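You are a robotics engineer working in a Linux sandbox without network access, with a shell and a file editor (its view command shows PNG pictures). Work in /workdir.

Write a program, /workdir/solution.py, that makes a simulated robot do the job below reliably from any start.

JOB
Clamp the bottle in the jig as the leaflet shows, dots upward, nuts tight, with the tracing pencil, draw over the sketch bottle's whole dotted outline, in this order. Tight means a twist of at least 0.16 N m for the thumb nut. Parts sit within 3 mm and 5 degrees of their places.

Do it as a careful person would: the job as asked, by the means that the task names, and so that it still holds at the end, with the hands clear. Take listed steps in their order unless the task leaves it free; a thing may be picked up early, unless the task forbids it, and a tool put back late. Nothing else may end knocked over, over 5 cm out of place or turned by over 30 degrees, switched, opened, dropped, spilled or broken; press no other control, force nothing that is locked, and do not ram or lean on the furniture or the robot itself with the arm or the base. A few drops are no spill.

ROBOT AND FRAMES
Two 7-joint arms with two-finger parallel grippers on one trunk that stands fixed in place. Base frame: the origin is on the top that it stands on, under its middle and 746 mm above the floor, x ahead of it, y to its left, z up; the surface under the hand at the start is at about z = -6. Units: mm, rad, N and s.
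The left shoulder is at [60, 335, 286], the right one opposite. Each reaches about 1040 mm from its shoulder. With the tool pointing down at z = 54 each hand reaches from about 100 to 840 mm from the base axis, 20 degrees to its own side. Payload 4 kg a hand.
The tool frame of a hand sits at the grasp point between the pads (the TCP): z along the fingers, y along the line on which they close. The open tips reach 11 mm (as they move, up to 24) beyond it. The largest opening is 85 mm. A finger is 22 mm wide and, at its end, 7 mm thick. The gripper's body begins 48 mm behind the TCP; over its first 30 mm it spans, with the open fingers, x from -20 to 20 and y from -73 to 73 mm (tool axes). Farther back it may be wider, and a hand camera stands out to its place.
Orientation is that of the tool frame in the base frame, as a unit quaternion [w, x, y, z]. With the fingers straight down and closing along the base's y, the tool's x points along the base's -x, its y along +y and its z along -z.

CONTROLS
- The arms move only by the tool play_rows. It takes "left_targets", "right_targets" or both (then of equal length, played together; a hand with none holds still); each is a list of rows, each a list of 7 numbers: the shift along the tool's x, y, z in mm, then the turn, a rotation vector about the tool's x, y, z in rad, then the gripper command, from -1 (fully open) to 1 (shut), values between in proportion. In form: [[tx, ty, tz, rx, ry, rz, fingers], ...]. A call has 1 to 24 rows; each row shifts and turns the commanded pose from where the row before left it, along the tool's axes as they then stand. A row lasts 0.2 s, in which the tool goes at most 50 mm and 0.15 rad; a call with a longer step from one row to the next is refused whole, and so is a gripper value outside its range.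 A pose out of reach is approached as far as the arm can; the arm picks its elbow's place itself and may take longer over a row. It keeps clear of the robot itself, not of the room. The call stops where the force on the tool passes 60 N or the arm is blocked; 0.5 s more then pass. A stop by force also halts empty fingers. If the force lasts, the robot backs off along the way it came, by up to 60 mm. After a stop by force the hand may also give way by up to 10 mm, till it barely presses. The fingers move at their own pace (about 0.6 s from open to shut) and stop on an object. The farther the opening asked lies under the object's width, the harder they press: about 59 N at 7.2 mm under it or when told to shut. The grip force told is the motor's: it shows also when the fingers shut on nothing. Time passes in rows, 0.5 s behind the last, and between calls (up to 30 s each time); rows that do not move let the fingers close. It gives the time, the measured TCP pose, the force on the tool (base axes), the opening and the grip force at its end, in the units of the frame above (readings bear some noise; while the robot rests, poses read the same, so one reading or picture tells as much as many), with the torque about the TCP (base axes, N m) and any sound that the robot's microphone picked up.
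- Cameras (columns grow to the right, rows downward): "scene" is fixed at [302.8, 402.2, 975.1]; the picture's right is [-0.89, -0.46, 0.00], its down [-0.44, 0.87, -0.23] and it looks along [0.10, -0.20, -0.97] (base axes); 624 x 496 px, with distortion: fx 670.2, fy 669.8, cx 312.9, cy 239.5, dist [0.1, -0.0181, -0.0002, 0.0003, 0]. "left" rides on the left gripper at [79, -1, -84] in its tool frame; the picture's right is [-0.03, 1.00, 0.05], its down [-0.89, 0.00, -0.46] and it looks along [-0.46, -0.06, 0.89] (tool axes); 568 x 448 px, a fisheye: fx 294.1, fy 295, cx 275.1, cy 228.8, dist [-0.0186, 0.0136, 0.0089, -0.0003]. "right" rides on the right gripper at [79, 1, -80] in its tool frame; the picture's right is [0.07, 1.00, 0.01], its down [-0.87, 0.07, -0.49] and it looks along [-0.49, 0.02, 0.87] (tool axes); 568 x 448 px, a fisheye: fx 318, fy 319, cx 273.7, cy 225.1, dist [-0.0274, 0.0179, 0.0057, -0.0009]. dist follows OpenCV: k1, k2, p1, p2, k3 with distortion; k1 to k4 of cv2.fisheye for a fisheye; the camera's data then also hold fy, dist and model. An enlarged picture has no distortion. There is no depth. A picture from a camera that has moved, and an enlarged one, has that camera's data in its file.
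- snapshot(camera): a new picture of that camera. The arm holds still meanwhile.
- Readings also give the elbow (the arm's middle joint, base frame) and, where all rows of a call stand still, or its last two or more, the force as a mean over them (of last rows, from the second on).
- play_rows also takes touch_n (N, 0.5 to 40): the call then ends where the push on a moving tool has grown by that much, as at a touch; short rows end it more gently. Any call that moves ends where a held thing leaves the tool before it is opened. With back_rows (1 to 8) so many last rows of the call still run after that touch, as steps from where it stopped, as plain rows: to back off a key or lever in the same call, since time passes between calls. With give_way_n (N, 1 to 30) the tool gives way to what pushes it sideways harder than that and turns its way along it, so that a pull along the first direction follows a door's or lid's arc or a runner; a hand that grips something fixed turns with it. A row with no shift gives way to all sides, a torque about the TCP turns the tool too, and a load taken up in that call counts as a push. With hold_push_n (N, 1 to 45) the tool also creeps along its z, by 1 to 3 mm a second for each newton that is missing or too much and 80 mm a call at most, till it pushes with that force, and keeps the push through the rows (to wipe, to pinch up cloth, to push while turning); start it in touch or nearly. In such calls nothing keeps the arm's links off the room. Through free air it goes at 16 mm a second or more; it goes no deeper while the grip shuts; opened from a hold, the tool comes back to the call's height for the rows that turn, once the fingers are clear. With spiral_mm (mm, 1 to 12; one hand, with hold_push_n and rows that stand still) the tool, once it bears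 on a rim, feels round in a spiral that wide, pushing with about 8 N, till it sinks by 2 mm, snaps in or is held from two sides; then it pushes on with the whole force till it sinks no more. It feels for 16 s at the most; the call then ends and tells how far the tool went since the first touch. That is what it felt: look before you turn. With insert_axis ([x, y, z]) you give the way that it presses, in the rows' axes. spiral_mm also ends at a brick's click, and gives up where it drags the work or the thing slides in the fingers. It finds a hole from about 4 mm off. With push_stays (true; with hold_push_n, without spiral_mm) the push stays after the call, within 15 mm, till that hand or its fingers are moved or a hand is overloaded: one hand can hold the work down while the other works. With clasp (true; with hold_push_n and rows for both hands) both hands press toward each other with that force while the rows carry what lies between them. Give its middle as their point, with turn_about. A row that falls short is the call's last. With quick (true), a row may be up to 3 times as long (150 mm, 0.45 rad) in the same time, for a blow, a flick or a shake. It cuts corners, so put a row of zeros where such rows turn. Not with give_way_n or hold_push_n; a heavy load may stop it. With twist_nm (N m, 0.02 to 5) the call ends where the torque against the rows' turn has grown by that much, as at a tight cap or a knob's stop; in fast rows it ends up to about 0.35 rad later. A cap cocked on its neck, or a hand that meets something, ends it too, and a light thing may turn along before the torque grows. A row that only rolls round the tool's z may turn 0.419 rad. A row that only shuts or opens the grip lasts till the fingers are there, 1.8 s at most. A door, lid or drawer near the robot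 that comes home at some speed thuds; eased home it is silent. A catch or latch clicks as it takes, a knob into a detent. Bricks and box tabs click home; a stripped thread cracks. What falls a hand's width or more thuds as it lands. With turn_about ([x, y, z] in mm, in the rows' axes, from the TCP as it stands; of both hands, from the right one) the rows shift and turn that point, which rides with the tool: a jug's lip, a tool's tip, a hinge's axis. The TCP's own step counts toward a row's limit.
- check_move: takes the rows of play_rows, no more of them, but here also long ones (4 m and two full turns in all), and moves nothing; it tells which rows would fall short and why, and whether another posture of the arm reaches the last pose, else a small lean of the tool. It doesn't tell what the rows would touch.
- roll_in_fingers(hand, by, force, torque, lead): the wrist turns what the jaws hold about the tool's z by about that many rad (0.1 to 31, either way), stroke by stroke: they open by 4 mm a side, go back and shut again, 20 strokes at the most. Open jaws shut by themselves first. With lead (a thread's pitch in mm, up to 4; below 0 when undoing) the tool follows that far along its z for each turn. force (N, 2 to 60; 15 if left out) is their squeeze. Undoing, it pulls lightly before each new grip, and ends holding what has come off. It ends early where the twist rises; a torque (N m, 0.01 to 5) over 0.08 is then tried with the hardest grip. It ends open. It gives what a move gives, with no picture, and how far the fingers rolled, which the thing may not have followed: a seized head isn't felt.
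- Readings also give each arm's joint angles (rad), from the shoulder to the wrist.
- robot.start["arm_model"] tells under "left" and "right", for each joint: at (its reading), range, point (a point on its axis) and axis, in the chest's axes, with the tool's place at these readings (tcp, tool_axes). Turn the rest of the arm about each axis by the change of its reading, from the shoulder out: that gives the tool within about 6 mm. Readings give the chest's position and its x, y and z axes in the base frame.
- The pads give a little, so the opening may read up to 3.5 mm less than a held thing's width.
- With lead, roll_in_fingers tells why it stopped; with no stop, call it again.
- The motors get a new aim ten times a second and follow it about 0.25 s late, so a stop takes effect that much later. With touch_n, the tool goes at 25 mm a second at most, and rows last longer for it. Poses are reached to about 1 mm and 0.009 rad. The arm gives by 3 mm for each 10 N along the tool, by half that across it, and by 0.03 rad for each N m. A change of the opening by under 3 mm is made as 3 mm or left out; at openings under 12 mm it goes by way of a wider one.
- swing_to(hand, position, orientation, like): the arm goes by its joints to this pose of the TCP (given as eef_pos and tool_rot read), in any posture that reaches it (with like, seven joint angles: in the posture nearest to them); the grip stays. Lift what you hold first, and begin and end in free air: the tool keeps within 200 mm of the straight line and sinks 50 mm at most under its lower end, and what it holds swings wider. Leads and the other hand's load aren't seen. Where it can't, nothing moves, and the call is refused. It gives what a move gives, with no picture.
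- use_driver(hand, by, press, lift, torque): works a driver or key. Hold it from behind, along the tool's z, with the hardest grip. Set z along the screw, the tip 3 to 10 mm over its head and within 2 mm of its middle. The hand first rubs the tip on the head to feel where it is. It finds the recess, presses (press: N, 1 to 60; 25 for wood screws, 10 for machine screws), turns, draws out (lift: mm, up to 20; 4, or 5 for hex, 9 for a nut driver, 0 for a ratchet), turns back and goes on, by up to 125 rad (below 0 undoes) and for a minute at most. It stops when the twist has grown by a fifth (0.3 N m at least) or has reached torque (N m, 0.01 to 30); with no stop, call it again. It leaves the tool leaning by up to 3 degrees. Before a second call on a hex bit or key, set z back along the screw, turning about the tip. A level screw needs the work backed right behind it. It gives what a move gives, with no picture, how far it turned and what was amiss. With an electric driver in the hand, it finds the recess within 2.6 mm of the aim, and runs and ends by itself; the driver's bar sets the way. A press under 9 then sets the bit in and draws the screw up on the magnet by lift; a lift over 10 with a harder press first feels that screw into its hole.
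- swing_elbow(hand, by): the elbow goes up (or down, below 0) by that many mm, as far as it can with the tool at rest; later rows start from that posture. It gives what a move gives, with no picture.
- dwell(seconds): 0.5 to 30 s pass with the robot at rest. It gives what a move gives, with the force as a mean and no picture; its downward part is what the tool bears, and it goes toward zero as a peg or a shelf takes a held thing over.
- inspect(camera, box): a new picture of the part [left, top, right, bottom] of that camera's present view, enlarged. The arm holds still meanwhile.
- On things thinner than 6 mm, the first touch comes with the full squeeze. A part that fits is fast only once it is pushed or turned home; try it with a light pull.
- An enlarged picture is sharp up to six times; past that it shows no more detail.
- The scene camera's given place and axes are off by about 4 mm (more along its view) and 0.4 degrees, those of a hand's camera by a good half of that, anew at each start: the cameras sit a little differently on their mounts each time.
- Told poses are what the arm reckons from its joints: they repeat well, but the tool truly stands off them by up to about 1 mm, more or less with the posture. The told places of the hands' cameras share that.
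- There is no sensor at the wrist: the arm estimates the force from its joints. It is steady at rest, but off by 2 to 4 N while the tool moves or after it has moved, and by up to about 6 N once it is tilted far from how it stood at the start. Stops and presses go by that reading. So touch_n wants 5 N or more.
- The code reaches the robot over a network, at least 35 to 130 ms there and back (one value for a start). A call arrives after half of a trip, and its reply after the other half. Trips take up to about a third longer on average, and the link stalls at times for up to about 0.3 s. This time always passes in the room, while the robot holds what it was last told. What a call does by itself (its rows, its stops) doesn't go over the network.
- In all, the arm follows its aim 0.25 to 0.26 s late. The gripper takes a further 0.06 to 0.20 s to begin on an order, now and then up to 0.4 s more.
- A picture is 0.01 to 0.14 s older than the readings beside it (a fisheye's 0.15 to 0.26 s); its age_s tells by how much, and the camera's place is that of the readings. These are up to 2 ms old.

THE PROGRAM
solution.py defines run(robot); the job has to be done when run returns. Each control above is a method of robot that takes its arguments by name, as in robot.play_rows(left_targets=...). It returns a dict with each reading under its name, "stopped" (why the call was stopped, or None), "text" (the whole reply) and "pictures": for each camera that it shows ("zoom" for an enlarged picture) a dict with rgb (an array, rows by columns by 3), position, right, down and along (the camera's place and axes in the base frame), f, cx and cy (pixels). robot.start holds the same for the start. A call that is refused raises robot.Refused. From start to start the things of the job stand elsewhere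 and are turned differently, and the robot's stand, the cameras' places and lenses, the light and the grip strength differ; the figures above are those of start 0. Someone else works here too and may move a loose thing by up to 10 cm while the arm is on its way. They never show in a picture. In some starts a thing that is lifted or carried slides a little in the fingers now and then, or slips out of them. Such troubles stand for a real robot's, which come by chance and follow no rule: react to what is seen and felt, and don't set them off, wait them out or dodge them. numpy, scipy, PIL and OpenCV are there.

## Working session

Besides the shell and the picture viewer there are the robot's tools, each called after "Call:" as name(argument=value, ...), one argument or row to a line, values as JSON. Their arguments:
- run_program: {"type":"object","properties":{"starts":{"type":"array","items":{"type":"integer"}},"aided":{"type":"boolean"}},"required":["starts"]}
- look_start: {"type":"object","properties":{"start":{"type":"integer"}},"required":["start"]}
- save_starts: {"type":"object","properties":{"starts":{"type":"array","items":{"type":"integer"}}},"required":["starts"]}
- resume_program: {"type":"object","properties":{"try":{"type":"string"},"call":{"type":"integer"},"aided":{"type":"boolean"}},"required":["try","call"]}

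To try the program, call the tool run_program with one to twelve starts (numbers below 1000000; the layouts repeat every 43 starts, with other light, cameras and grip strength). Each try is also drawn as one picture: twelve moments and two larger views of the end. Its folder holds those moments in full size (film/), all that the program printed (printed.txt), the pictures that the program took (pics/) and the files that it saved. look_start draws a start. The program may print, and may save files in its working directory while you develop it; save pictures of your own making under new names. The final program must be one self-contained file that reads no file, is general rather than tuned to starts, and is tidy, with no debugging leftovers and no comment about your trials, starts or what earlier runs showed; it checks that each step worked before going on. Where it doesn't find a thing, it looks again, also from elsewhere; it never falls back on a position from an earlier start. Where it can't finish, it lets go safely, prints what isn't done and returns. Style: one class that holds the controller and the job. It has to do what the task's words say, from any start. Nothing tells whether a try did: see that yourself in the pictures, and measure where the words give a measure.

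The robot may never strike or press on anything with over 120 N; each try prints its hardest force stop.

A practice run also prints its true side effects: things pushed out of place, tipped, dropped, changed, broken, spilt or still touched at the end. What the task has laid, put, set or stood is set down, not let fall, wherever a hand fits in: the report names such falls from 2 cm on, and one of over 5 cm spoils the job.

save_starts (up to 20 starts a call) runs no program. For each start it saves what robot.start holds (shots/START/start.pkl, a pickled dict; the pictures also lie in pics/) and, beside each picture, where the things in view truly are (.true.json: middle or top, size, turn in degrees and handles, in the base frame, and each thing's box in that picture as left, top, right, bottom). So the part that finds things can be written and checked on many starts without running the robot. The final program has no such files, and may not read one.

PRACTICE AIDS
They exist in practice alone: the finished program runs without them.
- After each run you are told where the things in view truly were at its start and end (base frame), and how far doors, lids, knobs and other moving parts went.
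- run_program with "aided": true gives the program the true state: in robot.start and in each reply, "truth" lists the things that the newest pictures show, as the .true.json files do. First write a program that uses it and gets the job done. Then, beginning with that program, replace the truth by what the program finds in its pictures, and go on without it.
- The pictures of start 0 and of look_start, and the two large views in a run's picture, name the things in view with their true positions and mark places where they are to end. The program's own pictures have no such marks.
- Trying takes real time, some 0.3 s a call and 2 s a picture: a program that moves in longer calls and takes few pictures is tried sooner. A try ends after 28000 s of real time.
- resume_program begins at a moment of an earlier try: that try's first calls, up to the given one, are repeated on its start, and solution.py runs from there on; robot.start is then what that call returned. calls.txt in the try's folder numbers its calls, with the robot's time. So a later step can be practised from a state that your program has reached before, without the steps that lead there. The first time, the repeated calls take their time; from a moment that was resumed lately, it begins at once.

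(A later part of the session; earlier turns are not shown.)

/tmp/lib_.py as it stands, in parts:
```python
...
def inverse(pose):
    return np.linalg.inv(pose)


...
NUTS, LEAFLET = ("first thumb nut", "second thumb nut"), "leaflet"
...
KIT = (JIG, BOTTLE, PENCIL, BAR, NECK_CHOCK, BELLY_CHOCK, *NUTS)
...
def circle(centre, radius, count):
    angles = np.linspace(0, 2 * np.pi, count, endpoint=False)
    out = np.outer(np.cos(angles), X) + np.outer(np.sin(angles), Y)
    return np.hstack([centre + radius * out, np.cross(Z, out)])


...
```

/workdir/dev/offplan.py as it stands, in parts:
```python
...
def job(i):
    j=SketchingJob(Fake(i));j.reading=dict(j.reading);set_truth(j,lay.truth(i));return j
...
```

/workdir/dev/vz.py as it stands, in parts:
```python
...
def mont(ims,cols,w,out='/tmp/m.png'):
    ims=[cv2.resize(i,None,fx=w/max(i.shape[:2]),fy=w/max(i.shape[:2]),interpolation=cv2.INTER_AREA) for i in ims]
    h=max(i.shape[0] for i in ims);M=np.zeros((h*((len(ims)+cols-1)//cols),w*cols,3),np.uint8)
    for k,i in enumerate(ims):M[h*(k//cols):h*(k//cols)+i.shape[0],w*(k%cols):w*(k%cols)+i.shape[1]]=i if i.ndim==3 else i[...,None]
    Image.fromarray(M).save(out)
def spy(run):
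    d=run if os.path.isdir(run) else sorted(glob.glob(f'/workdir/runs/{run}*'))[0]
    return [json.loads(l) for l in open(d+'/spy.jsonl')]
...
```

View /workdir/runs/037_start229/film.png

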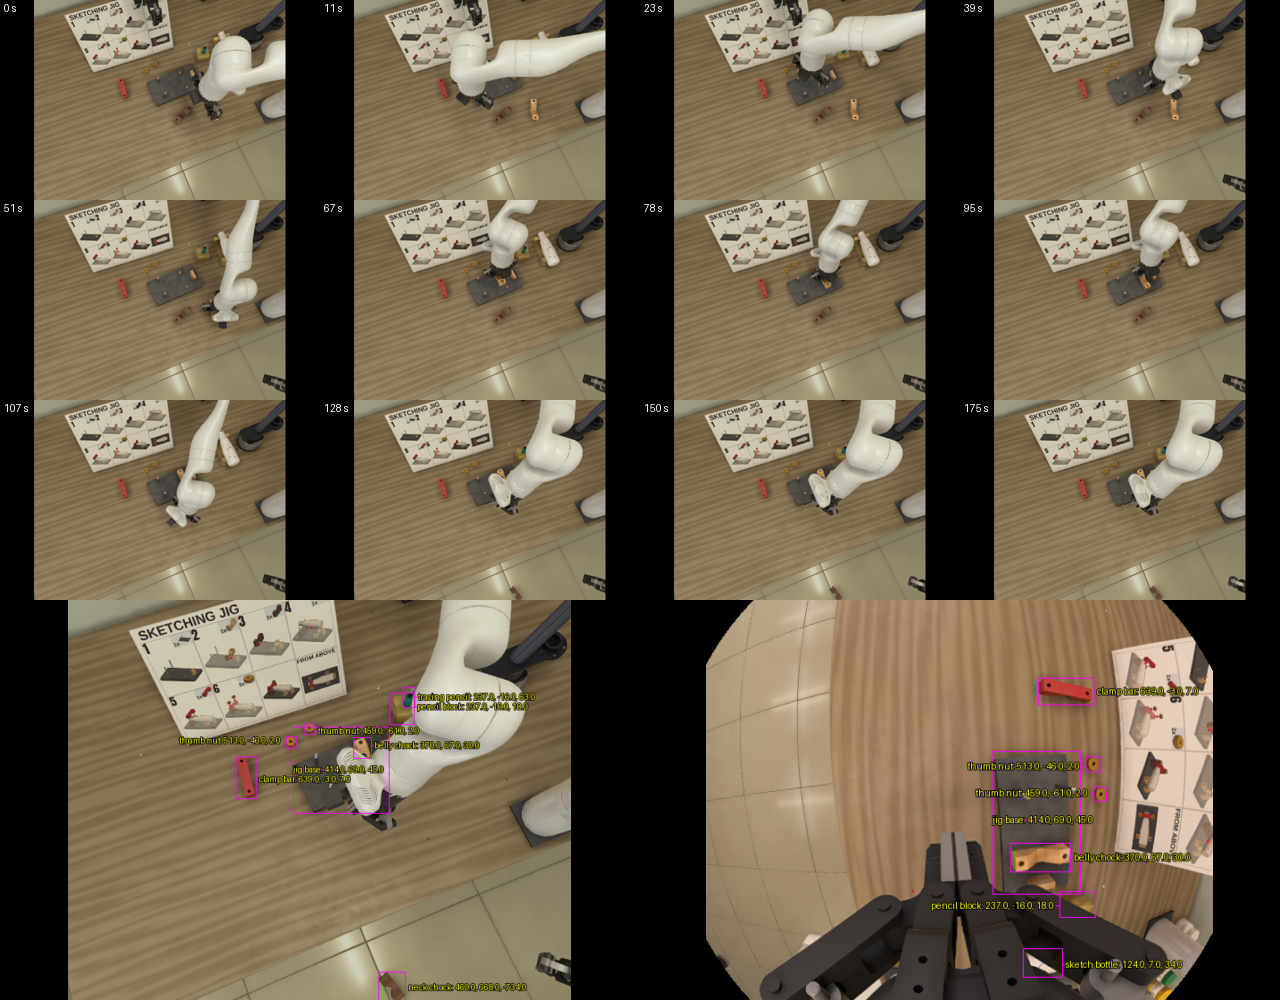

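```bash
cd /workdir/dev && cat show.py | head -30; python3 show.py 037_start229 106 114 -t | cut -c1-260; echo; python3 show.py 037_start218 318 343 | cut -c1-220; grep -h -i "left the tool\|slip" ../runs/03[57]_*/spy.jsonl | grep -o '"stopped": "[^"]*"' | sort | uniq -c
```

```text
import sys,json,glob,os,numpy as np
# show.py rundir [from to] [-n notes only] [-j joints]
a=[x for x in sys.argv[1:] if not x.startswith('-')]
d=a[0] if os.path.isdir(a[0]) else min(glob.glob('/workdir/runs/'+a[0]+'*'),key=len)
lo,hi=(int(a[1]),int(a[2])) if len(a)>2 else (0,1e9)
std={'stopped','time','truth','taken','file','chest position','chest axes','arm_model','text'}
f=lambda v,n=1:'['+','.join(f'{x:.{n}f}' for x in v)+']'
for l in open(d+'/spy.jsonl'):
    e=json.loads(l)
    if not lo<=e['n']<=hi:continue
    if 'note' in e:print(e['n'],'#',e['note']);continue
    r=e['r'];kw=e['kw']
    ex={k:v for k,v in r.items() if k not in std and not k.startswith(('left_','right_')) and 'joints allow' not in k}
    if '-n' in sys.argv and (e['call']=='check_move' or not r.get('refused')):continue
    if e['call'] in('inspect','snapshot') and not r.get('refused'):
        if '-p' in sys.argv:print(e['n'],r.get('file'),kw['camera'])
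        continue
    h=kw.get('hand') or ('left' if 'left_targets' in kw else 'right' if 'right_targets' in kw else None) or globals().get('h') or 'left'
    s=f"{e['n']} {e['call'][:6]} {h[0]} "+' '.join(f'{k}={v}' for k,v in kw.items() if k not in('hand','left_targets','right_targets','orientation','like','position'))
    if h+'_eef_pos' in r:
        s+=f" t{r['time']} {f(r[h+'_eef_pos'])} F{f(r[h+'_wrist_force'])} o{r[h+'_opening']}/{r[h+'_finger_force']:.0f}"
        if '-j' in sys.argv:s+=' q'+f(r[h+'_joint angles'],2)
        if '-t' in sys.argv:s+=' T'+f(r[h+'_torque'],2)
        if '-q' in sys.argv:s+=' '+f(r[h+'_tool_rot'],3)
    if r.get('stopped'):s+=' STOP:'+str(r['stopped'])
    if ex:s+=' '+str(ex)
    print(s)
106 play_r r touch_n=10.0 t110.2 [435.4,212.5,31.5] F[1.0,0.8,0.4] o42.0/0 T[-0.02,0.10,0.10]
107 play_r r  t110.9 [436.5,211.8,31.4] F[0.6,1.1,-0.4] o42.0/0 T[-0.05,0.09,0.06]
108 dwell r seconds=0.5 t112.0 [436.3,211.8,31.2] F[0.6,1.3,-0.3] o42.0/0 T[-0.08,0.09,0.06]
109 play_r r  t113.1 [436.3,211.8,31.2] F[1.0,0.9,-0.2] o22.0/36 T[-0.04,0.14,0.07]
110 dwell r seconds=0.5 t114.2 [436.3,211.8,31.2] F[0.8,1.0,-0.3] o22.0/36 T[-0.07,0.11,0.07]
111 play_r r  t115.9 [436.2,211.8,76.6] F[0.2,2.1,-2.3] o22.0/36 T[-0.20,0.07,0.09]
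112 play_r r  t117.7 [454.5,187.4,190.4] F[0.1,1.0,-1.2] o0.0/23 T[-0.10,0.05,0.02] STOP:stopped in row 6 (right hand): the held thing left the tool; the commanded pose is now the measured one {'heard': 'thud', 'stopped in row 6 (right hand)': 'the held thing 
112 # TROUBLE the neck chock slipped out of the fingers
113 dwell r seconds=1.5 t119.7 [454.4,187.5,190.2] F[1.3,0.8,-0.5] o0.0/22 T[-0.07,0.22,0.02] {'heard': 'thud'}
113 # STEP fitting the neck chock 120
114 play_r r  t121.6 [390.1,67.5,219.3] F[1.3,2.2,-1.3] o0.0/22 T[-0.34,0.07,-0.01]

318 play_r l  t400.6 [320.0,101.8,18.4] F[0.4,2.9,0.0] o44.3/0
319 dwell l seconds=0.5 t401.6 [319.9,101.8,18.3] F[0.4,3.1,0.0] o44.3/0
320 play_r l  t402.4 [320.8,103.6,21.1] F[0.5,2.4,0.7] o44.3/0
321 play_r l  t403.1 [319.9,101.9,17.4] F[-0.1,2.6,0.1] o44.3/0
322 dwell l seconds=0.5 t404.2 [320.0,101.9,17.7] F[0.0,2.7,0.4] o44.3/1
323 play_r l  t405.0 [320.8,103.3,20.3] F[-0.4,1.9,-0.7] o44.3/0
324 play_r l  t405.7 [319.4,102.0,17.9] F[0.3,2.4,-0.4] o44.0/0
325 dwell l seconds=0.5 t406.9 [319.5,102.0,18.1] F[0.5,2.3,-0.6] o44.3/0
326 play_r l  t408.0 [319.5,102.0,18.1] F[0.5,2.2,-0.2] o23.9/97
327 dwell l seconds=0.5 t409.1 [319.5,102.0,18.1] F[0.5,2.3,-0.1] o23.9/97
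328 play_r l  t410.8 [319.3,102.0,63.6] F[-1.0,1.9,-0.7] o23.9/97
329 play_r l  t413.4 [313.9,-66.8,183.8] F[-1.8,2.6,0.2] o0.0/77 STOP:stopped in row 11 (left hand): the held thing left the tool; the commanded pose is now the measured one {'heard': 'thud', 'stopped in row 11 (left han
329 # TROUBLE the second thumb nut slipped out of the fingers
330 dwell l seconds=1.5 t415.5 [314.0,-66.9,183.8] F[-2.3,2.7,0.2] o0.0/77
330 # STEP fitting the second thumb nut 416
331 play_r l  t418.6 [276.3,-207.3,210.3] F[-1.8,2.9,0.0] o0.0/77
332 play_r l  t420.2 [251.0,-257.7,221.2] F[-0.9,0.3,-0.9] o0.0/78
333 dwell l seconds=0.5 t421.2 [251.1,-257.5,221.5] F[-0.7,0.5,-0.8] o0.0/77
334 dwell l seconds=0.7 t422.5 [251.1,-257.5,221.3] F[-0.7,0.6,-1.0] o0.0/77
335 # sight jig base 0.95 [-2.19 -0.91 -0.4 ] [0.   0.   0.15]
336 dwell l seconds=0.7 t423.9 [251.1,-257.5,221.3] F[-0.7,0.5,-0.9] o0.0/77
337 # sight jig base 0.95 [ 0.06 -0.01  0.1 ] [ 0.  0. -0.]
338 # nut 0.19531905844584135 [-65.   -37.    78.82]
339 play_r l  t426.4 [336.3,-58.4,290.7] F[1.8,2.3,0.2] o0.0/77
340 dwell l seconds=0.5 t427.5 [335.5,-58.9,290.6] F[1.0,3.2,0.6] o0.0/76
341 # look left [330.88 -78.06 -10.3 ] pics/382_left.png
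342 #   try second thumb nut 0.78 136 [301.85 -10.84 -10.3 ] [0. 0. 1.] pics/383_zoom.png
342 #   try second thumb nut 0.8 136 [301.86 -10.84 -10.3 ] [0. 0. 1.] pics/383_zoom.png
342 #   try second thumb nut 0.9 158 [301.34 -10.8    3.7 ] [ 0. -0. -1.] pics/383_zoom.png
342 #   try second thumb nut 0.45 167 [305.78 -13.85   0.6 ] [-1. -0. -0.] pics/383_zoom.png
343 #   try second thumb nut 0.0 7 [ 301.63 -231.18   21.5 ] [-1.  0.  0.] pics/384_zoom.png
343 #   try second thumb nut 0.76 15 [ 290.38 -231.16   23.7 ] [ 0.  0. -1.] pics/384_zoom.png
343 #   try second thumb nut 0.0 6 [ 291.88 -225.06    9.7 ] [0. 0. 1.] pics/384_zoom.png
343 # identify second thumb nut 0.9
343 # relay second thumb nut -inf [0. 0. 1. 0. 0. 0.]
343 # plan second thumb nut -inf None None
343 # TROUBLE no room
      3 "stopped": "stopped in row 1 (left hand): the held thing left the tool; the commanded pose is now the measured one"
      1 "stopped": "stopped in row 11 (left hand): the held thing left the tool; the commanded pose is now the measured one"
      1 "stopped": "stopped in row 6 (right hand): the held thing left the tool; the commanded pose is now the measured one"
      1 "stopped": "stopped in row 7 (right hand): the held thing left the tool; the commanded pose is now the measured one"
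      1 "stopped": "stopped in row 9 (left hand): the held thing left the tool; the commanded pose is now the measured one"
```

```bash
cd /workdir/dev; python3 show.py 037_start215 902 1300 -n | sed 's/  */ /g; s/ # / /; s/\[ /[/g' | grep -v "skin\|sight" | cut -c1-260; echo; python3 show.py 037_start216 805 1260 -n | sed 's/  */ /g; s/ # / /; s/\[ /[/g' | grep -v "skin\|sight" | cut -c1-260
```

```text
902 nut 0.9793908950179032 [-65. -37.01 86.26]
902 tight 0.3039887640449438 1.9643657912667862
902 STEP tracing the outline 1129
903 saved tra.pkl
911 bottle 44 0.4 -5.2
931 bottle 44 -0.3 -0.1
931 plan tracing pencil 12.48840804818883 left 20
933 TROUBLE there is no clear way for the left hand
934 STEP tracing the outline 1166
943 bottle 44 -0.3 -0.3
943 plan tracing pencil 10.988408048188944 left 20
959 draw left 15.488408048188944 [0. -0. -1.] [0.59 0.34 -0.73] [-35.32 -4.23 106.71]
974 hold [-4. -5. 7.9] [0.17 0.55 -1.08]
977 tip pics/1039_zoom.png [284.39 278.44]
1005 touch [2.3 2.3 2. 2. 2. 2.7 2.7 3.1 3.1 3.1 2.9 2.8 2.5 2.6 2.6 2.9 2.9 2.9 2.9 3. 3.1 3.1 4.3 4.2 4.2 6.2 6.2] -2.2
1008 tip pics/1070_zoom.png [283.75 283.8 ]
1008 register [0.41 -1.07 2.17] [1.53 0.04 70.03] [-1.19 -3.71]
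1037 trace [3.4 1.3 -0. 0.2 2.3 1.9 3.2 3.3 3.2 3.3 3.1 2.1 5.9 3.2 5. 4.5 5.1 1. 4.1 2.1 2.2 1.9 0.7 2.6 3.7 2.7 3.1 3.6 2.4 5.3]
1046 TROUBLE the pencil doesn't follow the outline
1047 STEP tracing the outline 1307
1089 bottle 44 0.1 -5.9
1120 bottle 44 -0.3 1.4
1120 plan tracing pencil 8.114816287165198 right 20
1136 draw right 14.114816287165198 [0.09 -0. -1. ] [-0.87 -0. -0.5 ] [87.53 -0. 108.09]
1148 hold [2.6 3.8 12.6] [0.64 0.57 -1.89]
1151 tip pics/1216_zoom.png [291.43 276.3 ]
1176 touch [1. 1.1 0.9 0.9 0.7 0.9 0.9 0.9 0.9 0.9 0.8 0.8 0.9 0.9 0.6 0.6 0.6 0.7 0.6 1.6 1.6 1.7 3.1 3.3] -1.1
1179 tip pics/1244_zoom.png [288.17 285.66]
1179 register [0.91 -0.63 1.2 ] [9.06 0.19 72.74] [0.4 0.2]
1192 touch [1.3 1. 1. 1.4 1.4 1.6 1.6 2.7 2.8 3.1 3.9] -0.2
1232 trace [3.4 2.5 3. 3.2 3. 2.1 4.2 2.6 2.8 3.4 3.4 3.1 0.7 3.4 5.2 3. 4.2 2.7 2.8 2.7 2. 4.5 3. 4.1 3.6 2.3 3.4 3.9 3.5 4.2 4.1 3.2 4.6 4.3 4.1 4.1 2.9 1.9 2.2 2.4 2.6]
1232 miss [0.49 0.94 1.75]
1239 TROUBLE the dots aren't where they were
1240 STEP tracing the outline 1520
1264 bottle 44 -0.3 -5.0
1295 bottle 44 -0.4 -1.0
1295 plan tracing pencil -1.459529202800411 left 20
1298 TROUBLE there is no clear way for the left hand
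1299 STEP tracing the outline 1591

805 nut 0.6471428014069974 [-64.99 -36.98 85.64]
805 tight 0.3686164904163913 1.3370517907847983
805 STEP tracing the outline 1165
806 saved tra.pkl
814 bottle 44 2.2 -5.2
837 bottle 44 -0.4 0.1
837 plan tracing pencil 11.743107762403298 left 20
858 draw left 14.043558378070855 [-0.25 0. -0.97] [0.34 0.59 -0.73] [-32.23 -7.32 106.71]
869 hold [-1.9 -1.9 13. ] [-0.66 -0.58 -0.62]
872 tip pics/933_zoom.png [295.1 284.58]
892 touch [0.3 0.3 0.3 0.3 0.3 0.3 0.3 0.2 0.3 0.3 0.3 0.2 0. 0.1 0.4 0.5 0.5 2.2 2.4] -0.6
895 tip pics/957_zoom.png [290.9 284.93]
895 register [-0.64 -1.92 0.44] [0.75 0.01 72.53] [-0.95 -3.23]
908 touch [0.7 0.6 0.2 0.1 0.1 0.1 0.2 0.2 0.2 2.3 3.6] -0.2
948 trace [3.4 3.9 2. 3.6 2.7 2.5 3.4 4.2 1.5 3.1 2.8 3.4 3. 2.4 2.6 4.7 5. 4.5 4.7 4.9 3.7 2.2 2.3 3.1 3.6 2.8 3.4 1.7 2.9 2.8 3.3 3.6 3.8 3.9 4.2 4.3 4.1 3.8 3.7 3.8 2.9]
948 miss [0.22 0.46 0.94]
951 tip pics/1014_zoom.png [285.21 283.75]
951 register [0.72 -1.88 1.54] [1.95 -0.22 70.78] [-0.87 -5.4 ]
951 blank 606
962 touch [-0.6 -0.5 -0.5 -0.5 -0.1 -0.2 -0.1 2. 3.3] 0.4
1003 trace [3.4 3.2 2.9 2.8 3.3 2.8 3.7 4.2 4. 0.4 4.6 2.9 4.8 3.4 3.3 3.5 3.3 2.7 4.2 3.5 3.1 3.1 2.7 4.5 2.8 3.5 2.5 1.5 4.4 4.2 4.6 4.3 4.1 2.8 3.3 2.7 2.8 3.9 4.3 3.5 3.6 1.1]
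1003 miss [0.24 0.74 1.42]
1006 tip pics/1069_zoom.png [282.6 309.58]
1006 register [0.63 4. -0.63] [-0.58 -0.49 72.01] [0. -4.55]
1006 blank 606
1018 touch [0.3 0.3 0.3 0.4 0.3 0.6 0.6 0.6 3.3 3.4] -0.0
1062 trace [3.4 2.2 1.9 2.6 2.5 2.3 3.5 3.7 3.7 3.8 3. 2.9 5. 4.5 4. 3.8 3.3 3.1 2.7 2.2 2.9 3. 3. 5.2 3.8 3.5 5. 2.5 4. 3.8 3.5 4.2 4. 4.6 3.3 4.6 2.3 3.6 3.9 3.6 3.7 3.1 2.9 2.5 5.2]
1062 miss [0.19 0.47 0.69]
1065 tip pics/1129_zoom.png [288.5 361.64]
1065 register [-2.4 11.86 1.56] [-7.29 0.34 72.36] [-1.07 -4.15]
1065 blank 606
1078 touch [0.2 0.1 0.1 0.1 0.2 -0.9 -0.9 0.3 0.3 2.3 2.5] -0.2
1117 trace [3.4 4.6 0.9 3.1 0.7 2. 4.8 4.7 4.7 3. 2.5 2.2 5.2 3.3 4.4 3.2 2.1 2.7 3. 4.4 3.4 4.8 4.5 3.6 4.2 3.9 2.5 3.5 2.2 2. 3.1 3.3 3.3 3.1 3.6 2.5 1.8 3.7 3.4 3.4]
1117 miss [0.3 0.57 0.85]
1120 tip pics/1185_zoom.png [267.58 219.62]
1120 register [3.47 -9.37 -0.58] [-0.58 -1.93 70.59] [-0.76 -7.46]
1120 blank 606
1159 trace [3.4 -0.9 2. 2.1 2.4 2.4 4.5 4.5 3.9 2.9 5. 4.4 4.8 3.4 3.4 3.5 -0.1 2.9 3.4 3.8 3.7 3.2 4.5 4.3 4.1 1.5 1.9 2.1 1.9 2.5 3.3 3.9 4. 4.1 2.9 3.2 5.4 2.3 5.6
 4. ]
1159 miss [0.18 0.48 0.84]
1162 tip pics/1227_zoom.png [308.88 376.98]
1162 register [-2.75 7.15 3.25] [-7.67 0.56 69.3 ] [-1.24 -7.42]
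1162 blank 606
1173 touch [1.4 1.4 1.4 1. 1. 3.1 3. 4.2 7. ] 0.9
1212 trace [3.4 2.3 2.1 3.2 2.8 4.5 3.1 2.4 3.3 3.4 3.6 3.4 3.1 2.3 2.2 4.4 4.6 3.3 3.6 3.1 3.7 3.8 2.5 2.9 2.8 3. 3. 2.5 3.7 4.5 3.1 4.3 4.5 4.3 3.8 2.9 4.5 4.6 2.4 2.7]
1212 miss [0.38 0.78 1.1 ]
1215 tip pics/1281_zoom.png [257.4 229.77]
1215 register [3.06 -3.09 -1.11] [-3.05 -2.44 69.23] [-1.21 -7.18]
1215 blank 606
1224 trace [3.4 0.2 -0.2 0.4 2. 4.6 4.3 3.7 5.3 4.9]
1229 TROUBLE the pencil doesn't follow the outline
1230 STEP tracing the outline 1595
1250 in hand tracing pencil [0.11, 0.14] [2.43 0.36 0.05] [-0.03 1.2 -0. ]
```

```bash
cd /workdir/dev && cat ../src/d1_dots.py; python3 show.py 037_start224 754 1290 -n | sed 's/  */ /g; s/ # / /; s/\[ /[/g' | grep -v "skin\|sight" | cut -c1-200
```

```text
# ---------------------------------------------------------------- the dotted outline

BELLY_RADIUS, SKIN_STEP = 26.0, 0.15
PENCIL_PUSH, SIDE_GIVE, END_GIVE = 3.4, 0.7, 0.37
SKIN_GRID = np.stack(np.meshgrid(np.arange(-25, 72, SKIN_STEP), np.arange(-32, 32, SKIN_STEP)), -1)


def bottle_radius(x):
    return np.interp(x, *np.transpose(BOTTLE_BODY[:-2]))


def on_bottle(spots):
    """Points in the bottle's frame for spots on its unrolled skin: mm along it, and mm round it from its top."""
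    along, angle = spots[..., 0], spots[..., 1] / BELLY_RADIUS
    return np.stack([along, bottle_radius(along) * np.sin(angle), bottle_radius(along) * np.cos(angle)], -1)


def unrolled(view, pose):
    """The bottle's upper side, unrolled over SKIN_GRID: its colours as shares of its own white."""
    image = sample(view["rgb"].astype(np.float32), project(view, carried(pose, on_bottle(SKIN_GRID))))
    image = cv2.GaussianBlur(image, (0, 0), 0.2 / SKIN_STEP) + 10
    return image / (cv2.medianBlur((image - 10).astype(np.uint8), int(3 / SKIN_STEP) * 2 + 1) + 10.0)


def blue_dots(skin):
    """The spots of the blue dots on an unrolled skin."""
    blue = cv2.GaussianBlur((skin[..., 2] - skin[..., 0]) * (skin[..., 0] < 0.8), (0, 0), 0.4 / SKIN_STEP)
    peaks = (blue == ndimage.maximum_filter(blue, int(2.4 / SKIN_STEP))) & (blue > max(0.06, 0.25 * blue.max()))
    return SKIN_GRID[peaks]


def closed_loop(spots):
    """The largest chain of spots, in the order of the shortest way round it."""
    apart = norm(spots[:, None] - spots)
    labels = connected_components(apart < 7)[1]
    order, rest = [], list(np.flatnonzero(labels == np.bincount(labels).argmax()))
    while rest:
        order.append(rest.pop(apart[order[-1], rest].argmin() if order else 0))
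    for _, (i, k) in itertools.product(range(5), itertools.combinations(range(len(order)), 2)):
        a, b, c, d = order[i - 1], order[i], order[k - 1], order[k]
        if apart[a, c] + apart[b, d] < apart[a, b] + apart[c, d] - 1e-6:
            order[i:k] = order[i:k][::-1]
    return spots[order]


def lead_tip(view, pencil):
    """The pixel of the farthest dark point along a pencil before the white bottle, near its expected tip; or None."""
    behind, tip = project(view, carried(pencil, [5 * Z, 0 * Z]))
    per_mm = view["f"] / gap(view["pose"], pencil)[0]
    image = cv2.GaussianBlur(view["rgb"].astype(np.float32), (0, 0), 0.12 * per_mm) + 5
    share = image / cv2.morphologyEx(image, cv2.MORPH_CLOSE, np.ones((int(5 * per_mm),) * 2))
    dark = (share.max(-1) < 0.6) & (share[..., 2] < 1.6 * share[..., 0])
    pixels = np.argwhere(ndimage.binary_opening(dark, iterations=int(0.3 * per_mm)))[:, ::-1]
    pixels = pixels[norm(pixels - tip) < 8 * per_mm]
    ahead = pixels @ unit(tip - behind)
    return pixels[ahead > ahead.max() - 0.5 * per_mm].mean(0) if len(pixels) else None


def evenly(loop, spacing):
    """Spots at about that spacing round a closed loop."""
    loop = np.vstack([loop, loop[:1]])
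    lengths = np.append(0, np.cumsum(norm(np.diff(loop, axis=0))))
    at = np.linspace(0, lengths[-1], int(lengths[-1] / spacing) + 1, endpoint=False)
    return np.column_stack([np.interp(at, lengths, part) for part in loop.T])


def follow_dots(view, pose, dots):
    """The bottle's pose, close to the given one, that puts its known dots where a view shows them; or None."""
    per_mm = view["f"] / gap(view["pose"], pose)[0]

    def places(spots, twist=np.zeros(6)):
        return project(view, carried(nudged(pose, pose, twist), on_bottle(spots))) / per_mm

    seen = places(blue_dots(unrolled(view, pose)))
    shifts = seen[:, None] - places(dots)
    pairs = np.argwhere(norm(shifts) < 12)
    agree = cdist(*[shifts[tuple(pairs.T)]] * 2) < 0.9
    if agree.sum(1).max(initial=0) < 12:
        return None
    which, known = pairs[agree[agree.sum(1).argmax()]].T
    slack = np.array([3, 3, 3, 0.05, 0.02, 0.02])
    fit = least_squares(lambda t: np.append((places(dots[known], t * slack) - seen[which]) / 0.2, t), np.zeros(6))
    return nudged(pose, pose, fit.x * slack)


def outward_at(spot):
    return unit(on_bottle(spot) * [0, 1, 1])


def skin_height(points):
    """How far points in the bottle's frame lie above its skin."""
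    return norm(points[..., 1:]) - bottle_radius(points[..., 0])


def spot_under(point):
    return np.array([point[0], BELLY_RADIUS * np.arctan2(point[1], point[2])])
754 nut 0.5062814404917839 [-65.01 -36.99 83.69]
754 tight 0.2973398836103365 -0.6087686371994465
754 STEP tracing the outline 1081
755 saved tra.pkl
763 bottle 44 1.1 -5.0
780 bottle 44 -0.2 0.7
780 plan tracing pencil 14.894999999999996 right 20
794 draw right 14.894999999999996 [0.25 -0. -0.97] [-0.87 -0. -0.5 ] [87.53 0. 108.09]
809 hold [-0.9 0.4 11.8] [-1.03 0.44 -2.18]
812 tip pics/871_zoom.png [293.93 279.23]
836 touch [1.1 0.7 0.9 0.9 -0.7 -0.7 -0.8 0.5 0.8 0.7 0.8 0.4 0.5 0.3 1.2 1.1 1.3 0.7 0.6 1.4 1.2 3.7 3.8] -1.8
839 tip pics/898_zoom.png [289.04 288.41]
839 register [1.53 -1.52 2. ] [1.38 0.21 70.36] [1.07 -3.62]
851 touch [1.1 0.5 0.7 0.7 0.8 0.6 1.6 1.8 3.4 3.4] -0.2
891 trace [3.4 1.8 2.3 1.9 4.6 4.6 3.2 4.8 6.9 2.5 2.4 3.3 2.4 2.3 3.3 4.3 4.8 4.4 1.7 2.3 4.2 2.7 3.5 4.2 1.6 5.6 3. 3.4 4.2 4. 4.5 3.6 2. 3. 4.3 4.1 2.2 3.4 3.7 2.2 3.1]
891 miss [0.25 0.83 1.61]
894 tip pics/954_zoom.png [328.84 198.16]
894 register [7.35 -3.29 0.96] [9.32 3.03 70.89] [0.16 -5.2 ]
894 blank 606
905 touch [1.3 1.5 0.6 0.6 1.8 1.6 1.9 3.3 3.4] 0.5
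948 trace [3.4 2.4 1.8 1.6 3.4 3. 2.8 2.6 2.3 3.5 2.5 3. 2.8 3.3 3.3 5.1 5. 3.4 4.8 3.9 3.6 2. 2.1 2.2 3.3 3.2 3.3 3.8 2. 3.8 3.4 3.5 3.7 3.6 3.4 3.2 4.2 4. 3.3 4.4 3.5 3.6 4.4 3.6]
948 miss [0.16 0.41 0.73]
951 tip pics/1012_zoom.png [242.53 368.77]
951 register [-6.52 4.36 -2.15] [1.27 -0.09 70.97] [1.77 -3.29]
951 blank 606
964 touch [1.9 2. 2.1 1.9 2.2 2. 2.2 1.8 1.7 4.3 4.4] -0.3
1003 trace [3.4 4.3 2.8 0.1 2.4 4.4 5.8 4. 1.7 3.8 1.9 3.2 4.5 3.7 5.1 4.5 3.1 1.4 3.2 3.5 4. 1. 3.9 2.6 2.5 2.8 4.1 5.5 4.5 4.7 3.3 2.4 2.8 3.6 3.3 3.7 2.5 2.1 2.9 3.8]
1003 miss [0.19 0.63 0.85]
1006 tip pics/1068_zoom.png [250.63 199.29]
1006 register [5.54 3.21 1.07] [8.22 -3.59 72.26] [0.03 -3.86]
1006 blank 606
1018 touch [1.6 1.7 1.8 1.8 1.9 1.6 1.8 1.8 4.4 4.5] 0.3
1058 trace [3.4 2.6 0.9 1. 1.3 1.1 3.1 3.9 5.1 3.9 2.5 2.2 3. 3.1 3.6 5.8 4.4 5.1 4.9 3.5 3.7 3.1 3.7 2.7 3.5 2.7 2.5 3.1 3.3 4.2 5.1 3.3 2.8 5.4 4. 4.2 4.8 3. 4.6 3.3 4.2]
1058 miss [0.38 0.76 1.11]
1061 tip pics/1124_zoom.png [331.22 371.62]
1061 register [-4.99 -5.23 -0.99] [2.09 0.59 70.26] [1.81 -5.77]
1061 blank 606
1072 touch [0.8 0.3 -0.3 -0.3 0. 0.8 0.6 2.1 2.2] 0.3
1112 trace [3.4 3.6 3.7 3.1 5. 3.6 2.9 2.5 2.2 3.1 2.8 3.1 2.3 4.8 4.3 5.2 3. 2.3 1.8 4. 1.2 4.4 5.7 4.4 2.7 3.8 6. 1.2 2. 1.9 5.7 3.9 3.2 0.9 4.2 4.8 0.8 3.2 2.9 2.5 4.8]
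1112 miss [0.24 0.55 1.21]
1115 tip pics/1178_zoom.png [331.84 200.95]
1115 register [5.98 -2.49 0.76] [9.36 3.52 71.66] [0.22 -5.19]
1115 blank 606
1126 touch [0.6 0.7 1.1 1.1 2.2 2.3 2.2 4.3 4.6] 0.4
1170 trace [3.4 2.3 3.1 1.6 3.7 3.6 2.1 1.4 2.2 1.8 3.7 3.1 2.9 3.1 2.3 4.7 3.5 3.6 3.9 3.9 3.8 3.9 2.5 2.7 3.6 2.4 3.2 3.8 3.1 3.6 2.7 3.4 4. 3.4 1.4 3.9 4.1 2. 2.3 3.4 5.5 3. 4. 4. 4.8]
1170 miss [0.28 0.52 0.56]
1173 tip pics/1237_zoom.png [238.08 368.89]
1173 register [-6.26 4.61 -1.17] [2.03 0.04 70.68] [1.37 -3.39]
1173 blank 606
1184 touch [0.6 0.5 1.4 1.4 1.4 2. 1.9 3.7 3.9] 0.0
1224 trace [3.4 2.7 2.5 4.2 3.8 0.7 3. 5.8 6. 2.1 2.9 2.4 3.3 4.7 5.1 3.7 -0.9 1.7 2.9 3.5 1.1 2.1 3.5 3.6 3.7 4.6 3.9 4.3 2.7 3.7 4.1 3.1 3.2 3.8 2.7 2.5 2.6 1.6 1.7
 3.1 2.3]
1224 miss [0.24 0.51 1.13]
1227 tip pics/1292_zoom.png [257.02 196.3 ]
1227 register [6.05 2.92 0.93] [9.26 -3.13 71.97] [-0.09 -4.24]
1227 blank 606
1237 touch [2. 1.9 1.7 1.7 1.2 1.2 4. 4.2] 0.4
1279 trace [3.4 2.3 2.3 2.9 2.2 0.4 4.2 4.1 5.2 3.1 2.4 3.6 0.9 2.9 5.8 3.6 3. 3.3 3.9 3.7 5.5 2.8 3.7 3.6 3.5 2.2 2.5 1.5 1.7 4.7 4.8 4.2 2.2 4.3 4.6 5.3 4.7 3.5 4.1 3.5 3.7 1.9 4.4]
1279 miss [0.5 0.98 1.18]
1282 tip pics/1347_zoom.png [325.25 371.56]
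1282 register [-5.05 -5.12 -1.08] [2.67 0.59 70.33] [2.01 -5.64]
1282 blank 606
1288 TROUBLE a part of the outline isn't drawn over
1289 STEP tracing the outline 1597
```

```bash
cd /workdir/dev && cat > tips.py <<'EOF'
from vz import *
import re
ims=[]
for r,ns in(('037_start224',(898,954,1012,1124)),('037_start216',(1014,1129,1185,1227))):
    for e in spy(r):
        m=re.match(r'tip pics/(\d+)_zoom.png \[ *([\d.]+) +([\d.]+)',e.get('note',''))
        if m and int(m[1]) in ns:
            im=np.array(Image.open(f'/workdir/runs/{r}/pics/{m[1]}_zoom.png').convert('RGB'));cv2.circle(im,(int(float(m[2])),int(float(m[3]))),9,(0,255,0),2);ims.append(im)
mont(ims,4,330)
EOF
python3 tips.py
```

```text
(no output)
```

View /tmp/m.png

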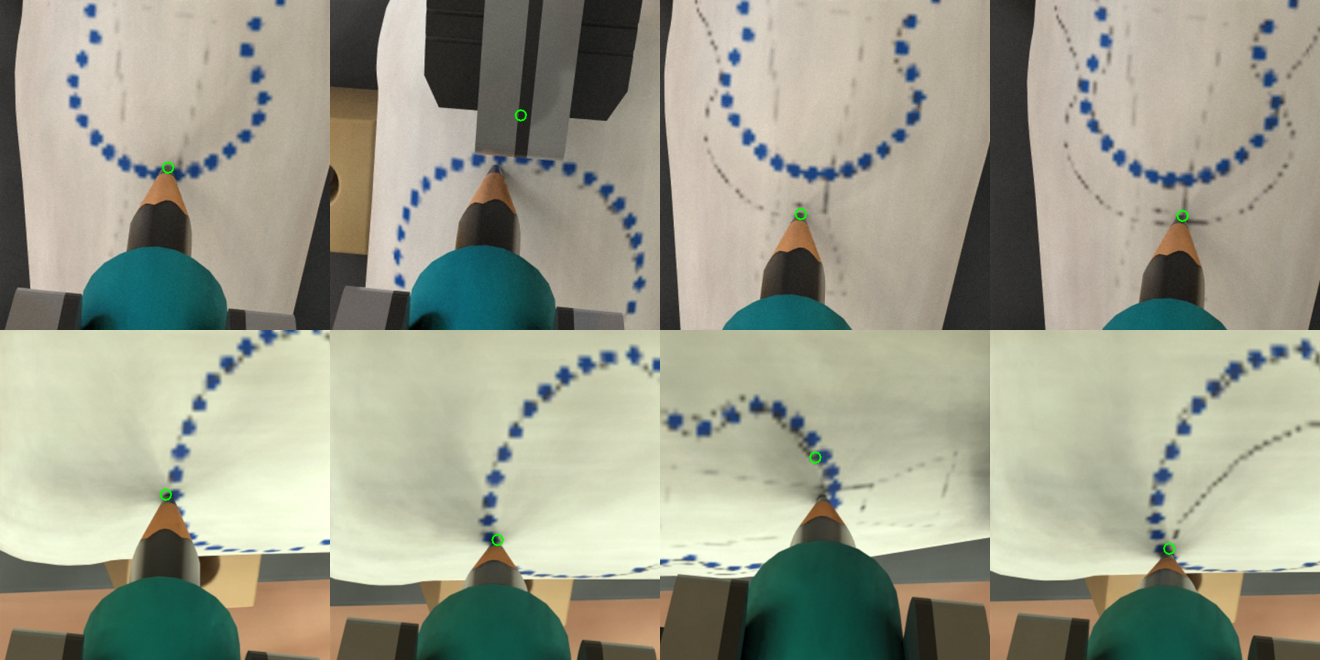

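```bash
cd /workdir/dev && cat roll.py; S() { python3 show.py "$@" | sed 's/  */ /g; s/ # / /; s/\[ /[/g; s/play_r //' ; }; S 037_start215 342 740 -n | grep -v sight | cut -c1-330 | head -16; echo; S 037_start216 1229 1262 | cut -c1-150; echo;  S 037_start223 320 400 -n | cut -c1-130 | head -32
```

```text
from offplan import *
# roll.py RUN : bottle's roll (deg) and x in jig, in each zoom picture that shows the dots
run=sys.argv[1];d=glob.glob(f'/workdir/runs/{run}')[0];st=pickle.load(open(glob.glob(d+'/*.pkl')[0],'rb'));L=spy(run);out=[];last=-9
for k,e in enumerate(L):
    r=e.get('r',{})
    if e.get('call')!='inspect' or e['n']<last+4 or e['kw']['camera']=='scene':continue
    T={t['name']:t for t in r['truth']}
    if BOTTLE not in T:continue
    h=e['kw']['camera'];v=load(d+'/'+r['file'],G);v['pose']=v['pose']@inverse(st['arms'][h]['mount'])@st['mounts'][h];P=true_pose(T[BOTTLE])
    if not in_picture(v,project(v,carried(P,[(0,0,26),(60,0,26)]))).all():continue
    P,s=refine_pose(SHAPES[BOTTLE],P,[v],P,[1,1,.5,0,0,.02])
    try:q=closed_loop(blue_dots(unrolled(v,P)))
    except Exception:continue
    if len(q)<43:continue
    last=e['n'];x=(inverse(true_pose(T[JIG]))@P)[0,3] if JIG in T else 99
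    out.append(f"{e['n']}({L[k+1].get('note','')[6:11]}) {np.degrees(q[:,1].mean()/26):.1f}/{x if abs(x)<20 else 99:.1f}")
print(run,' '.join(out))
342 nut 0.9098558811281396 [-65. -37.01 91.19]
342 STEP tightening the first thumb nut 401
343 saved tig.pkl
343 screw right 26.051381942718354 9 [71.39 0.35 113.09]
353 nut 0.8989993497351474 [-65. 37. 90.44]
368 hold [-0.6 3.4 15.7] [1.39 1.14 -3.51]
372 early stop
385 idle [[0.75 0.67 0.58 0.49 0.41 0.31 0.22 0.14 0.05 -0.02 -0.1 -0.19]
 [-0.05 -0.01 0.04 0.01 0.03 0. 0.02 0.08 0.03 -0.05 -0.03 -0.12]]
640 twists [0.03 -0. -0.06 -0. 0.02 0.11 -0.01 -0.12 -0.05 0.03 -0. 0.12 0.04 0.02 -0.01 -0.01 -0.08 -0.09 -0.11 -0.08 0.05 0.09 0.08 0.21 0.12 -0.04 -0.05 0.05 -0.1 -0.06 -0.07 -0.16 -0.08
 0.02 -0.03 0.15 -0.08 -0.07 -0.1 -0.05 -0.05 -0.09 -0.04 -0.19 -0.12 0.01 0.04 0.05 0.03 -0. 0.01 0.02 0.01 -0.01 -0.08 -0.07 -0.03 0.04 0.03 0.13 0.03 0.02 -0.05 -0. -0.08 -0.04
 -0.06 -0.11 -0.04 0.09 0.13 0.25 -0.02 -0.04 -0.04 -0.11 0.01 -0.01 0.04 -0.06 -0.03 0.06 -0.02 0.07 0.03 0.01 -0.08 -0.05 -0.07 -0.01 -0.03 -0.01 0.01 0.01 0.04 0.1 0.08 -0. 0.03
 0.01 -0.01 0.03 0.03 -0.04 -0.05 0.09 0.03 0.15 0.11 0.03 -0. 0.03 0. -0.08 0.01 -0.01 -0.02 0.21 0.13 0.2 0.12 0.09 0.02 0.05 0.04 0.1 0.07 -0.03 -0.08 0.04 -0.13 0.03
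 0.02 0. -0.02 -0.04 -0.05 0.05 -0.04 -0.11 -0.03 0.11 0.03 0.14 0.07 -0.04 -0.01 0.02 0. 0.07 0.02 -0.07 -0.05 0.07 0.06 0.05 0. -0.05 -0.04 -0.03 -0.01 -0.06 -0.02 -0.05 -0.01
 0.11 0.08 0.17 0.05 -0.06 -0.11 -0.06 -0.09 0.03 0.09 0.01 -0.04 0.03 0.04 0.18 0.08 -0.02 -0.13 -0.05 -0.03 0.05 0.01 -0.11 0.03 0.07 0.09 0.13 -0.01 -0.05 -0.1 -0. 0. 0.04
 0.05 -0.04 0.04 0.04 0.05 0.11]

1229 r t1593.1 [474.5,-504.4,242.1] F[-1.3,-0.8,-0.4] o0.0/23
1229 TROUBLE the pencil doesn't follow the outline
1230 dwell r seconds=1.5 t1595.1 [474.5,-504.3,242.1] F[-1.4,-0.8,-0.5] o0.0/23
1230 STEP tracing the outline 1595
1231 l t1597.7 [333.3,-190.1,138.9] F[-0.9,-0.4,0.7] o16.8/30
1232 dwell l seconds=0.7 t1598.9 [333.0,-189.9,138.7] F[-0.9,-0.2,0.7] o16.8/30
1233 sight pencil block 1.0 [-0.01 -0.01 0. ] [0. 0. 0.]
1234 dwell l seconds=0.7 t1600.2 [333.0,-189.9,138.7] F[-0.8,-0.2,0.8] o16.8/30
1235 sight pencil block 1.0 [-0.01 -0.01 0. ] [0. 0. 0.]
1236 l touch_n=6 t1602.4 [333.2,-190.2,111.8] F[-0.1,0.3,1.0] o16.8/30
1237 l t1603.2 [333.1,-190.4,112.6] F[-0.3,0.1,0.9] o16.8/30
1238 dwell l seconds=0.5 t1604.2 [333.1,-190.4,112.5] F[-0.3,0.2,0.9] o16.8/30
1239 l t1605.0 [334.3,-189.4,114.8] F[-0.4,0.2,0.8] o16.8/30
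1240 l t1605.8 [333.1,-190.5,111.9] F[0.0,0.1,0.9] o16.8/30
1241 dwell l seconds=0.5 t1606.8 [333.3,-190.5,112.3] F[0.0,0.1,0.9] o16.8/30
1242 l t1607.6 [334.2,-189.4,115.0] F[0.5,0.6,0.4] o16.8/30
1243 l t1608.4 [332.9,-190.2,112.4] F[0.2,0.5,0.6] o16.8/29
1244 dwell l seconds=0.5 t1609.4 [333.0,-190.3,112.8] F[0.1,0.5,0.6] o16.8/29
1245 l t1610.2 [334.6,-189.4,115.1] F[0.3,-0.3,0.1] o16.8/30
1246 l t1611.0 [332.7,-190.7,112.3] F[-0.1,-0.3,0.4] o16.8/30
1247 dwell l seconds=0.5 t1612.0 [332.8,-190.6,112.5] F[-0.1,-0.4,0.4] o16.8/30
1248 l touch_n=6 t1613.3 [332.8,-190.9,108.8] F[-1.4,0.4,-0.2] o16.8/29 STOP:stopped in row 4 (left hand): the force on the tool changed by as much as
1249 l t1614.7 [331.9,-190.9,153.5] F[-0.4,-0.4,-0.1] o16.8/29
1250 in hand tracing pencil [0.11, 0.14] [2.43 0.36 0.05] [-0.03 1.2 -0. ]
1251 l t1616.5 [332.8,-190.6,138.9] F[-2.2,0.4,0.6] o16.8/30
1252 dwell l seconds=0.7 t1617.7 [332.6,-190.6,138.7] F[-2.1,0.3,0.5] o16.8/30
1253 sight pencil block 1.0 [0.15 -0.13 0. ] [0. 0. 0.]
1254 dwell l seconds=0.7 t1619.1 [332.6,-190.6,138.8] F[-2.1,0.4,0.5] o16.8/30
1255 sight pencil block 1.0 [-0.03 0.05 -0. ] [0. 0. 0.]
1256 l touch_n=6 t1621.1 [332.7,-190.4,112.2] F[0.8,-0.5,0.6] o16.8/30
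1257 l t1621.9 [332.7,-190.5,112.7] F[0.7,-0.5,0.6] o16.8/30
1258 dwell l seconds=0.5 t1622.9 [332.7,-190.5,112.7] F[0.7,-0.6,0.6] o16.8/30
1259 l t1623.7 [333.8,-189.9,114.8] F[-0.1,-0.1,0.6] o16.8/30
1260 l t1624.5 [332.5,-190.7,112.1] F[0.2,-0.4,0.4] o16.8/29
1261 dwell l seconds=0.5 t1625.5 [332.6,-190.8,112.6] F[0.2,-0.3,0.4] o16.8/30
1262 l t1626.3 [333.9,-189.5,114.9] F[-0.7,-1.0,-0.5] o16.8/30

320 nut 0.9564294768645389 [-64.97 37.03 90.91]
320 STEP fitting the second thumb nut 440
320 plan second thumb nut 30.0 right 20
324 sight second thumb nut 0.0 [0.48 3.45 0. ] [0. -0. 0.]
327 look right [253.26 -126.03 -3.54] pics/368_right.png
328 try second thumb nut 0.0 0 [485.09 -285.86 -3.54] [0. 0. 1.] pics/369_zoom.png
328 identify second thumb nut 0.0
335 look left [223.53 -99.26 -3.54] pics/377_left.png
335 identify second thumb nut 0.0
338 look left [51.1 -51.65 -3.54] pics/380_left.png
338 identify second thumb nut 0.0
342 look left [428.65 -230.13 -3.54] pics/384_left.png
342 identify second thumb nut 0.0
346 look right [178.88 -328.19 -3.54] pics/388_right.png
346 identify second thumb nut 0.0
352 look right [485.14 -227.17 -3.54] pics/394_right.png
352 identify second thumb nut 0.0
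355 look right [458.38 -256.89 -3.54] pics/397_right.png
355 identify second thumb nut 0.0
360 look left [21.37 -24.89 -3.54] pics/402_left.png
360 identify second thumb nut 0.0
363 look right [532.63 -592.88 -3.54] pics/406_right.png
364 try second thumb nut 0.05 165 [571.24 -496.71 7.47] [-1. -0. 0.] pics/407_zoom.png
364 try second thumb nut 0.22 158 [569.5 -501.15 28.72] [-1. 0. 0.] pics/407_zoom.png
364 try second thumb nut 0.06 174 [569.16 -498.58 30.46] [-0. -0. -1.] pics/407_zoom.png
364 identify second thumb nut 0.22
368 look left [18.41 31.6 -3.54] pics/411_left.png
368 identify second thumb nut 0.0
375 look right [428.65 -230.13 -3.54] pics/418_right.png
376 try second thumb nut 0.0 0 [475.15 -264.63 -3.54] [0. 0. 1.] pics/419_zoom.png
376 try second thumb nut 0.0 0 [470.65 -261.63 16.46] [0. 0. 1.] pics/419_zoom.png
376 try second thumb nut 0.0 0 [476.65 -264.63 -3.54] [0. 0. 1.] pics/419_zoom.png
```

```bash
cd /workdir/dev && cat > s.sh <<'EOF'
#!/bin/sh
python3 /workdir/dev/show.py "$@" | sed 's/  */ /g; s/ # / /; s/\[ /[/g; s/play_r //; s/seconds=//; s/stopped in row//'
EOF
chmod +x s.sh; ./s.sh 037_start215 1032 1040 | cut -c1-170; echo; ./s.sh 037_start215 1425 1430 | cut -c1-250;  ./s.sh 037_start215 1231 1235 -p | cut -c1-100; ./s.sh 037_start215 1177 1178 -p | cut -c1-100; ./s.sh 037_start216 1220 1225 | cut -c1-170; ./s.sh 037_start215 369 373 -t | cut -c1-230; python3 - <<'EOF'
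from offplan import *
P=[]
for i in range(43):
    j=job(i)
    if LEAFLET in j.poses:P+=[(inverse(j.poses[LEAFLET])@j.poses[n])[:2,3] for n in KIT if n in j.poses]
P=np.array(P);print(P.min(0),P.max(0));print(P[P[:,1]>-30].round().tolist())
EOF
```

```text
1032 l t1282.9 [359.9,293.5,141.4] F[-4.1,-1.4,7.4] o16.8/50
1033 l t1283.9 [361.7,294.8,140.5] F[-3.5,-1.0,6.0] o16.8/50
1034 l t1284.8 [363.6,295.0,140.6] F[-4.5,0.4,4.8] o16.8/50
1035 l t1285.8 [365.1,296.1,139.8] F[-5.5,0.2,4.9] o16.8/50
1036 l t1286.8 [367.9,295.7,139.6] F[-3.2,1.5,4.1] o16.8/50
1037 l t1287.9 [369.5,297.2,138.9] F[-5.1,1.9,6.5] o16.8/50
1037 trace [3.4 1.3 -0. 0.2 2.3 1.9 3.2 3.3 3.2 3.3 3.1 2.1 5.9 3.2 5. 4.5 5.1 1. 4.1 2.1 2.2 1.9 0.7 2.6 3.7 2.7 3.1 3.6 2.4 5.3]
1038 l t1288.8 [372.9,296.1,153.6] F[2.2,2.0,-0.7] o16.8/50
1039 l t1290.4 [358.0,266.8,179.8] F[0.1,0.8,0.2] o16.8/50
1040 r t1292.0 [325.7,222.8,112.0] F[-0.8,0.1,0.2] o0.0/38

1425 r t1720.1 [370.8,291.0,142.4] F[1.1,1.7,2.3] o16.8/50
1426 r t1720.8 [370.8,290.7,142.2] F[1.1,1.7,2.4] o16.8/50
1427 r t1721.6 [370.0,290.4,142.1] F[1.2,2.3,2.9] o16.8/50
1428 r t1722.3 [368.5,290.3,141.2] F[1.2,2.2,2.3] o16.8/50
1429 r t1723.3 [367.9,289.8,140.9] F[1.1,2.4,2.6] o16.8/49
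1430 r t1724.0 [366.3,289.3,140.5] F[0.9,1.5,2.7] o16.8/50
1231 r t1504.6 [381.0,283.6,150.7] F[2.6,-1.1,3.1] o16.8/50
1232 r t1505.5 [380.0,284.6,150.8] F[2.5,-1.7,3.5] o16.8/49
1232 trace [3.4 2.5 3. 3.2 3. 2.1 4.2 2.6 2.8 3.4 3.4 3.1 0.7 3.4 5.2 3. 4.2 2.7 2.8 2.7 2. 4.5 3. 4
1232 miss [0.49 0.94 1.75]
1233 dwell r 0.5 t1506.6 [379.9,284.7,150.8] F[2.4,-1.7,3.5] o16.8/50
1234 pics/1300_zoom.png right
1234 skin pics/1300_zoom.png
1235 r t1507.7 [377.0,285.4,163.4] F[-0.1,0.6,-0.9] o16.8/50
1177 dwell l 0.5 t1454.2 [413.5,314.9,99.2] F[2.1,2.1,13.2] o0.0/40
1178 pics/1243_zoom.png right
1178 skin pics/1243_zoom.png
1220 l t1580.0 [188.6,-16.0,138.7] F[-2.0,-0.8,4.4] o16.8/30
1221 l t1581.0 [187.7,-14.1,137.9] F[-1.9,-1.1,4.1] o16.8/30
1222 l t1582.0 [187.1,-12.5,136.8] F[-2.2,-2.2,3.4] o16.8/30
1223 l t1582.9 [186.4,-10.9,135.9] F[-3.3,-1.2,4.4] o16.8/30
1224 l t1583.9 [186.5,-9.4,135.6] F[-3.2,-2.7,4.3] o16.8/30
1224 trace [3.4 0.2 -0.2 0.4 2. 4.6 4.3 3.7 5.3 4.9]
1225 l t1584.9 [187.8,-8.4,149.7] F[0.4,-1.2,-0.3] o16.8/30
369 r t443.7 [274.7,225.0,105.5] F[0.5,0.8,1.6] o36.0/0 T[-0.17,0.06,-0.09]
370 r t446.1 [275.6,225.4,104.1] F[0.5,1.0,-0.5] o36.0/0 T[-0.15,0.01,0.03]
371 r t447.2 [275.0,224.5,104.2] F[-0.8,-1.1,-0.7] o25.6/38 T[-0.19,0.11,-0.19]
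372 r twist_nm=0.7 t448.6 [272.8,227.1,104.7] F[-1.4,1.0,0.2] o23.6/28 T[0.06,0.16,-0.09] STOP: 5 (right hand): the torque grew by the amount asked; the commanded pose is now the measured one {'stopped in row 5 (right hand)': 'the
372 early stop
373 r t449.6 [273.9,226.7,104.6] F[0.7,0.4,0.0] o36.4/0 T[0.00,0.08,-0.02]
[-432.41 -449.13] [459.72  18.03]
[[335.0, 3.0], [-299.0, 18.0], [278.0, -9.0], [-330.0, 12.0]]
```

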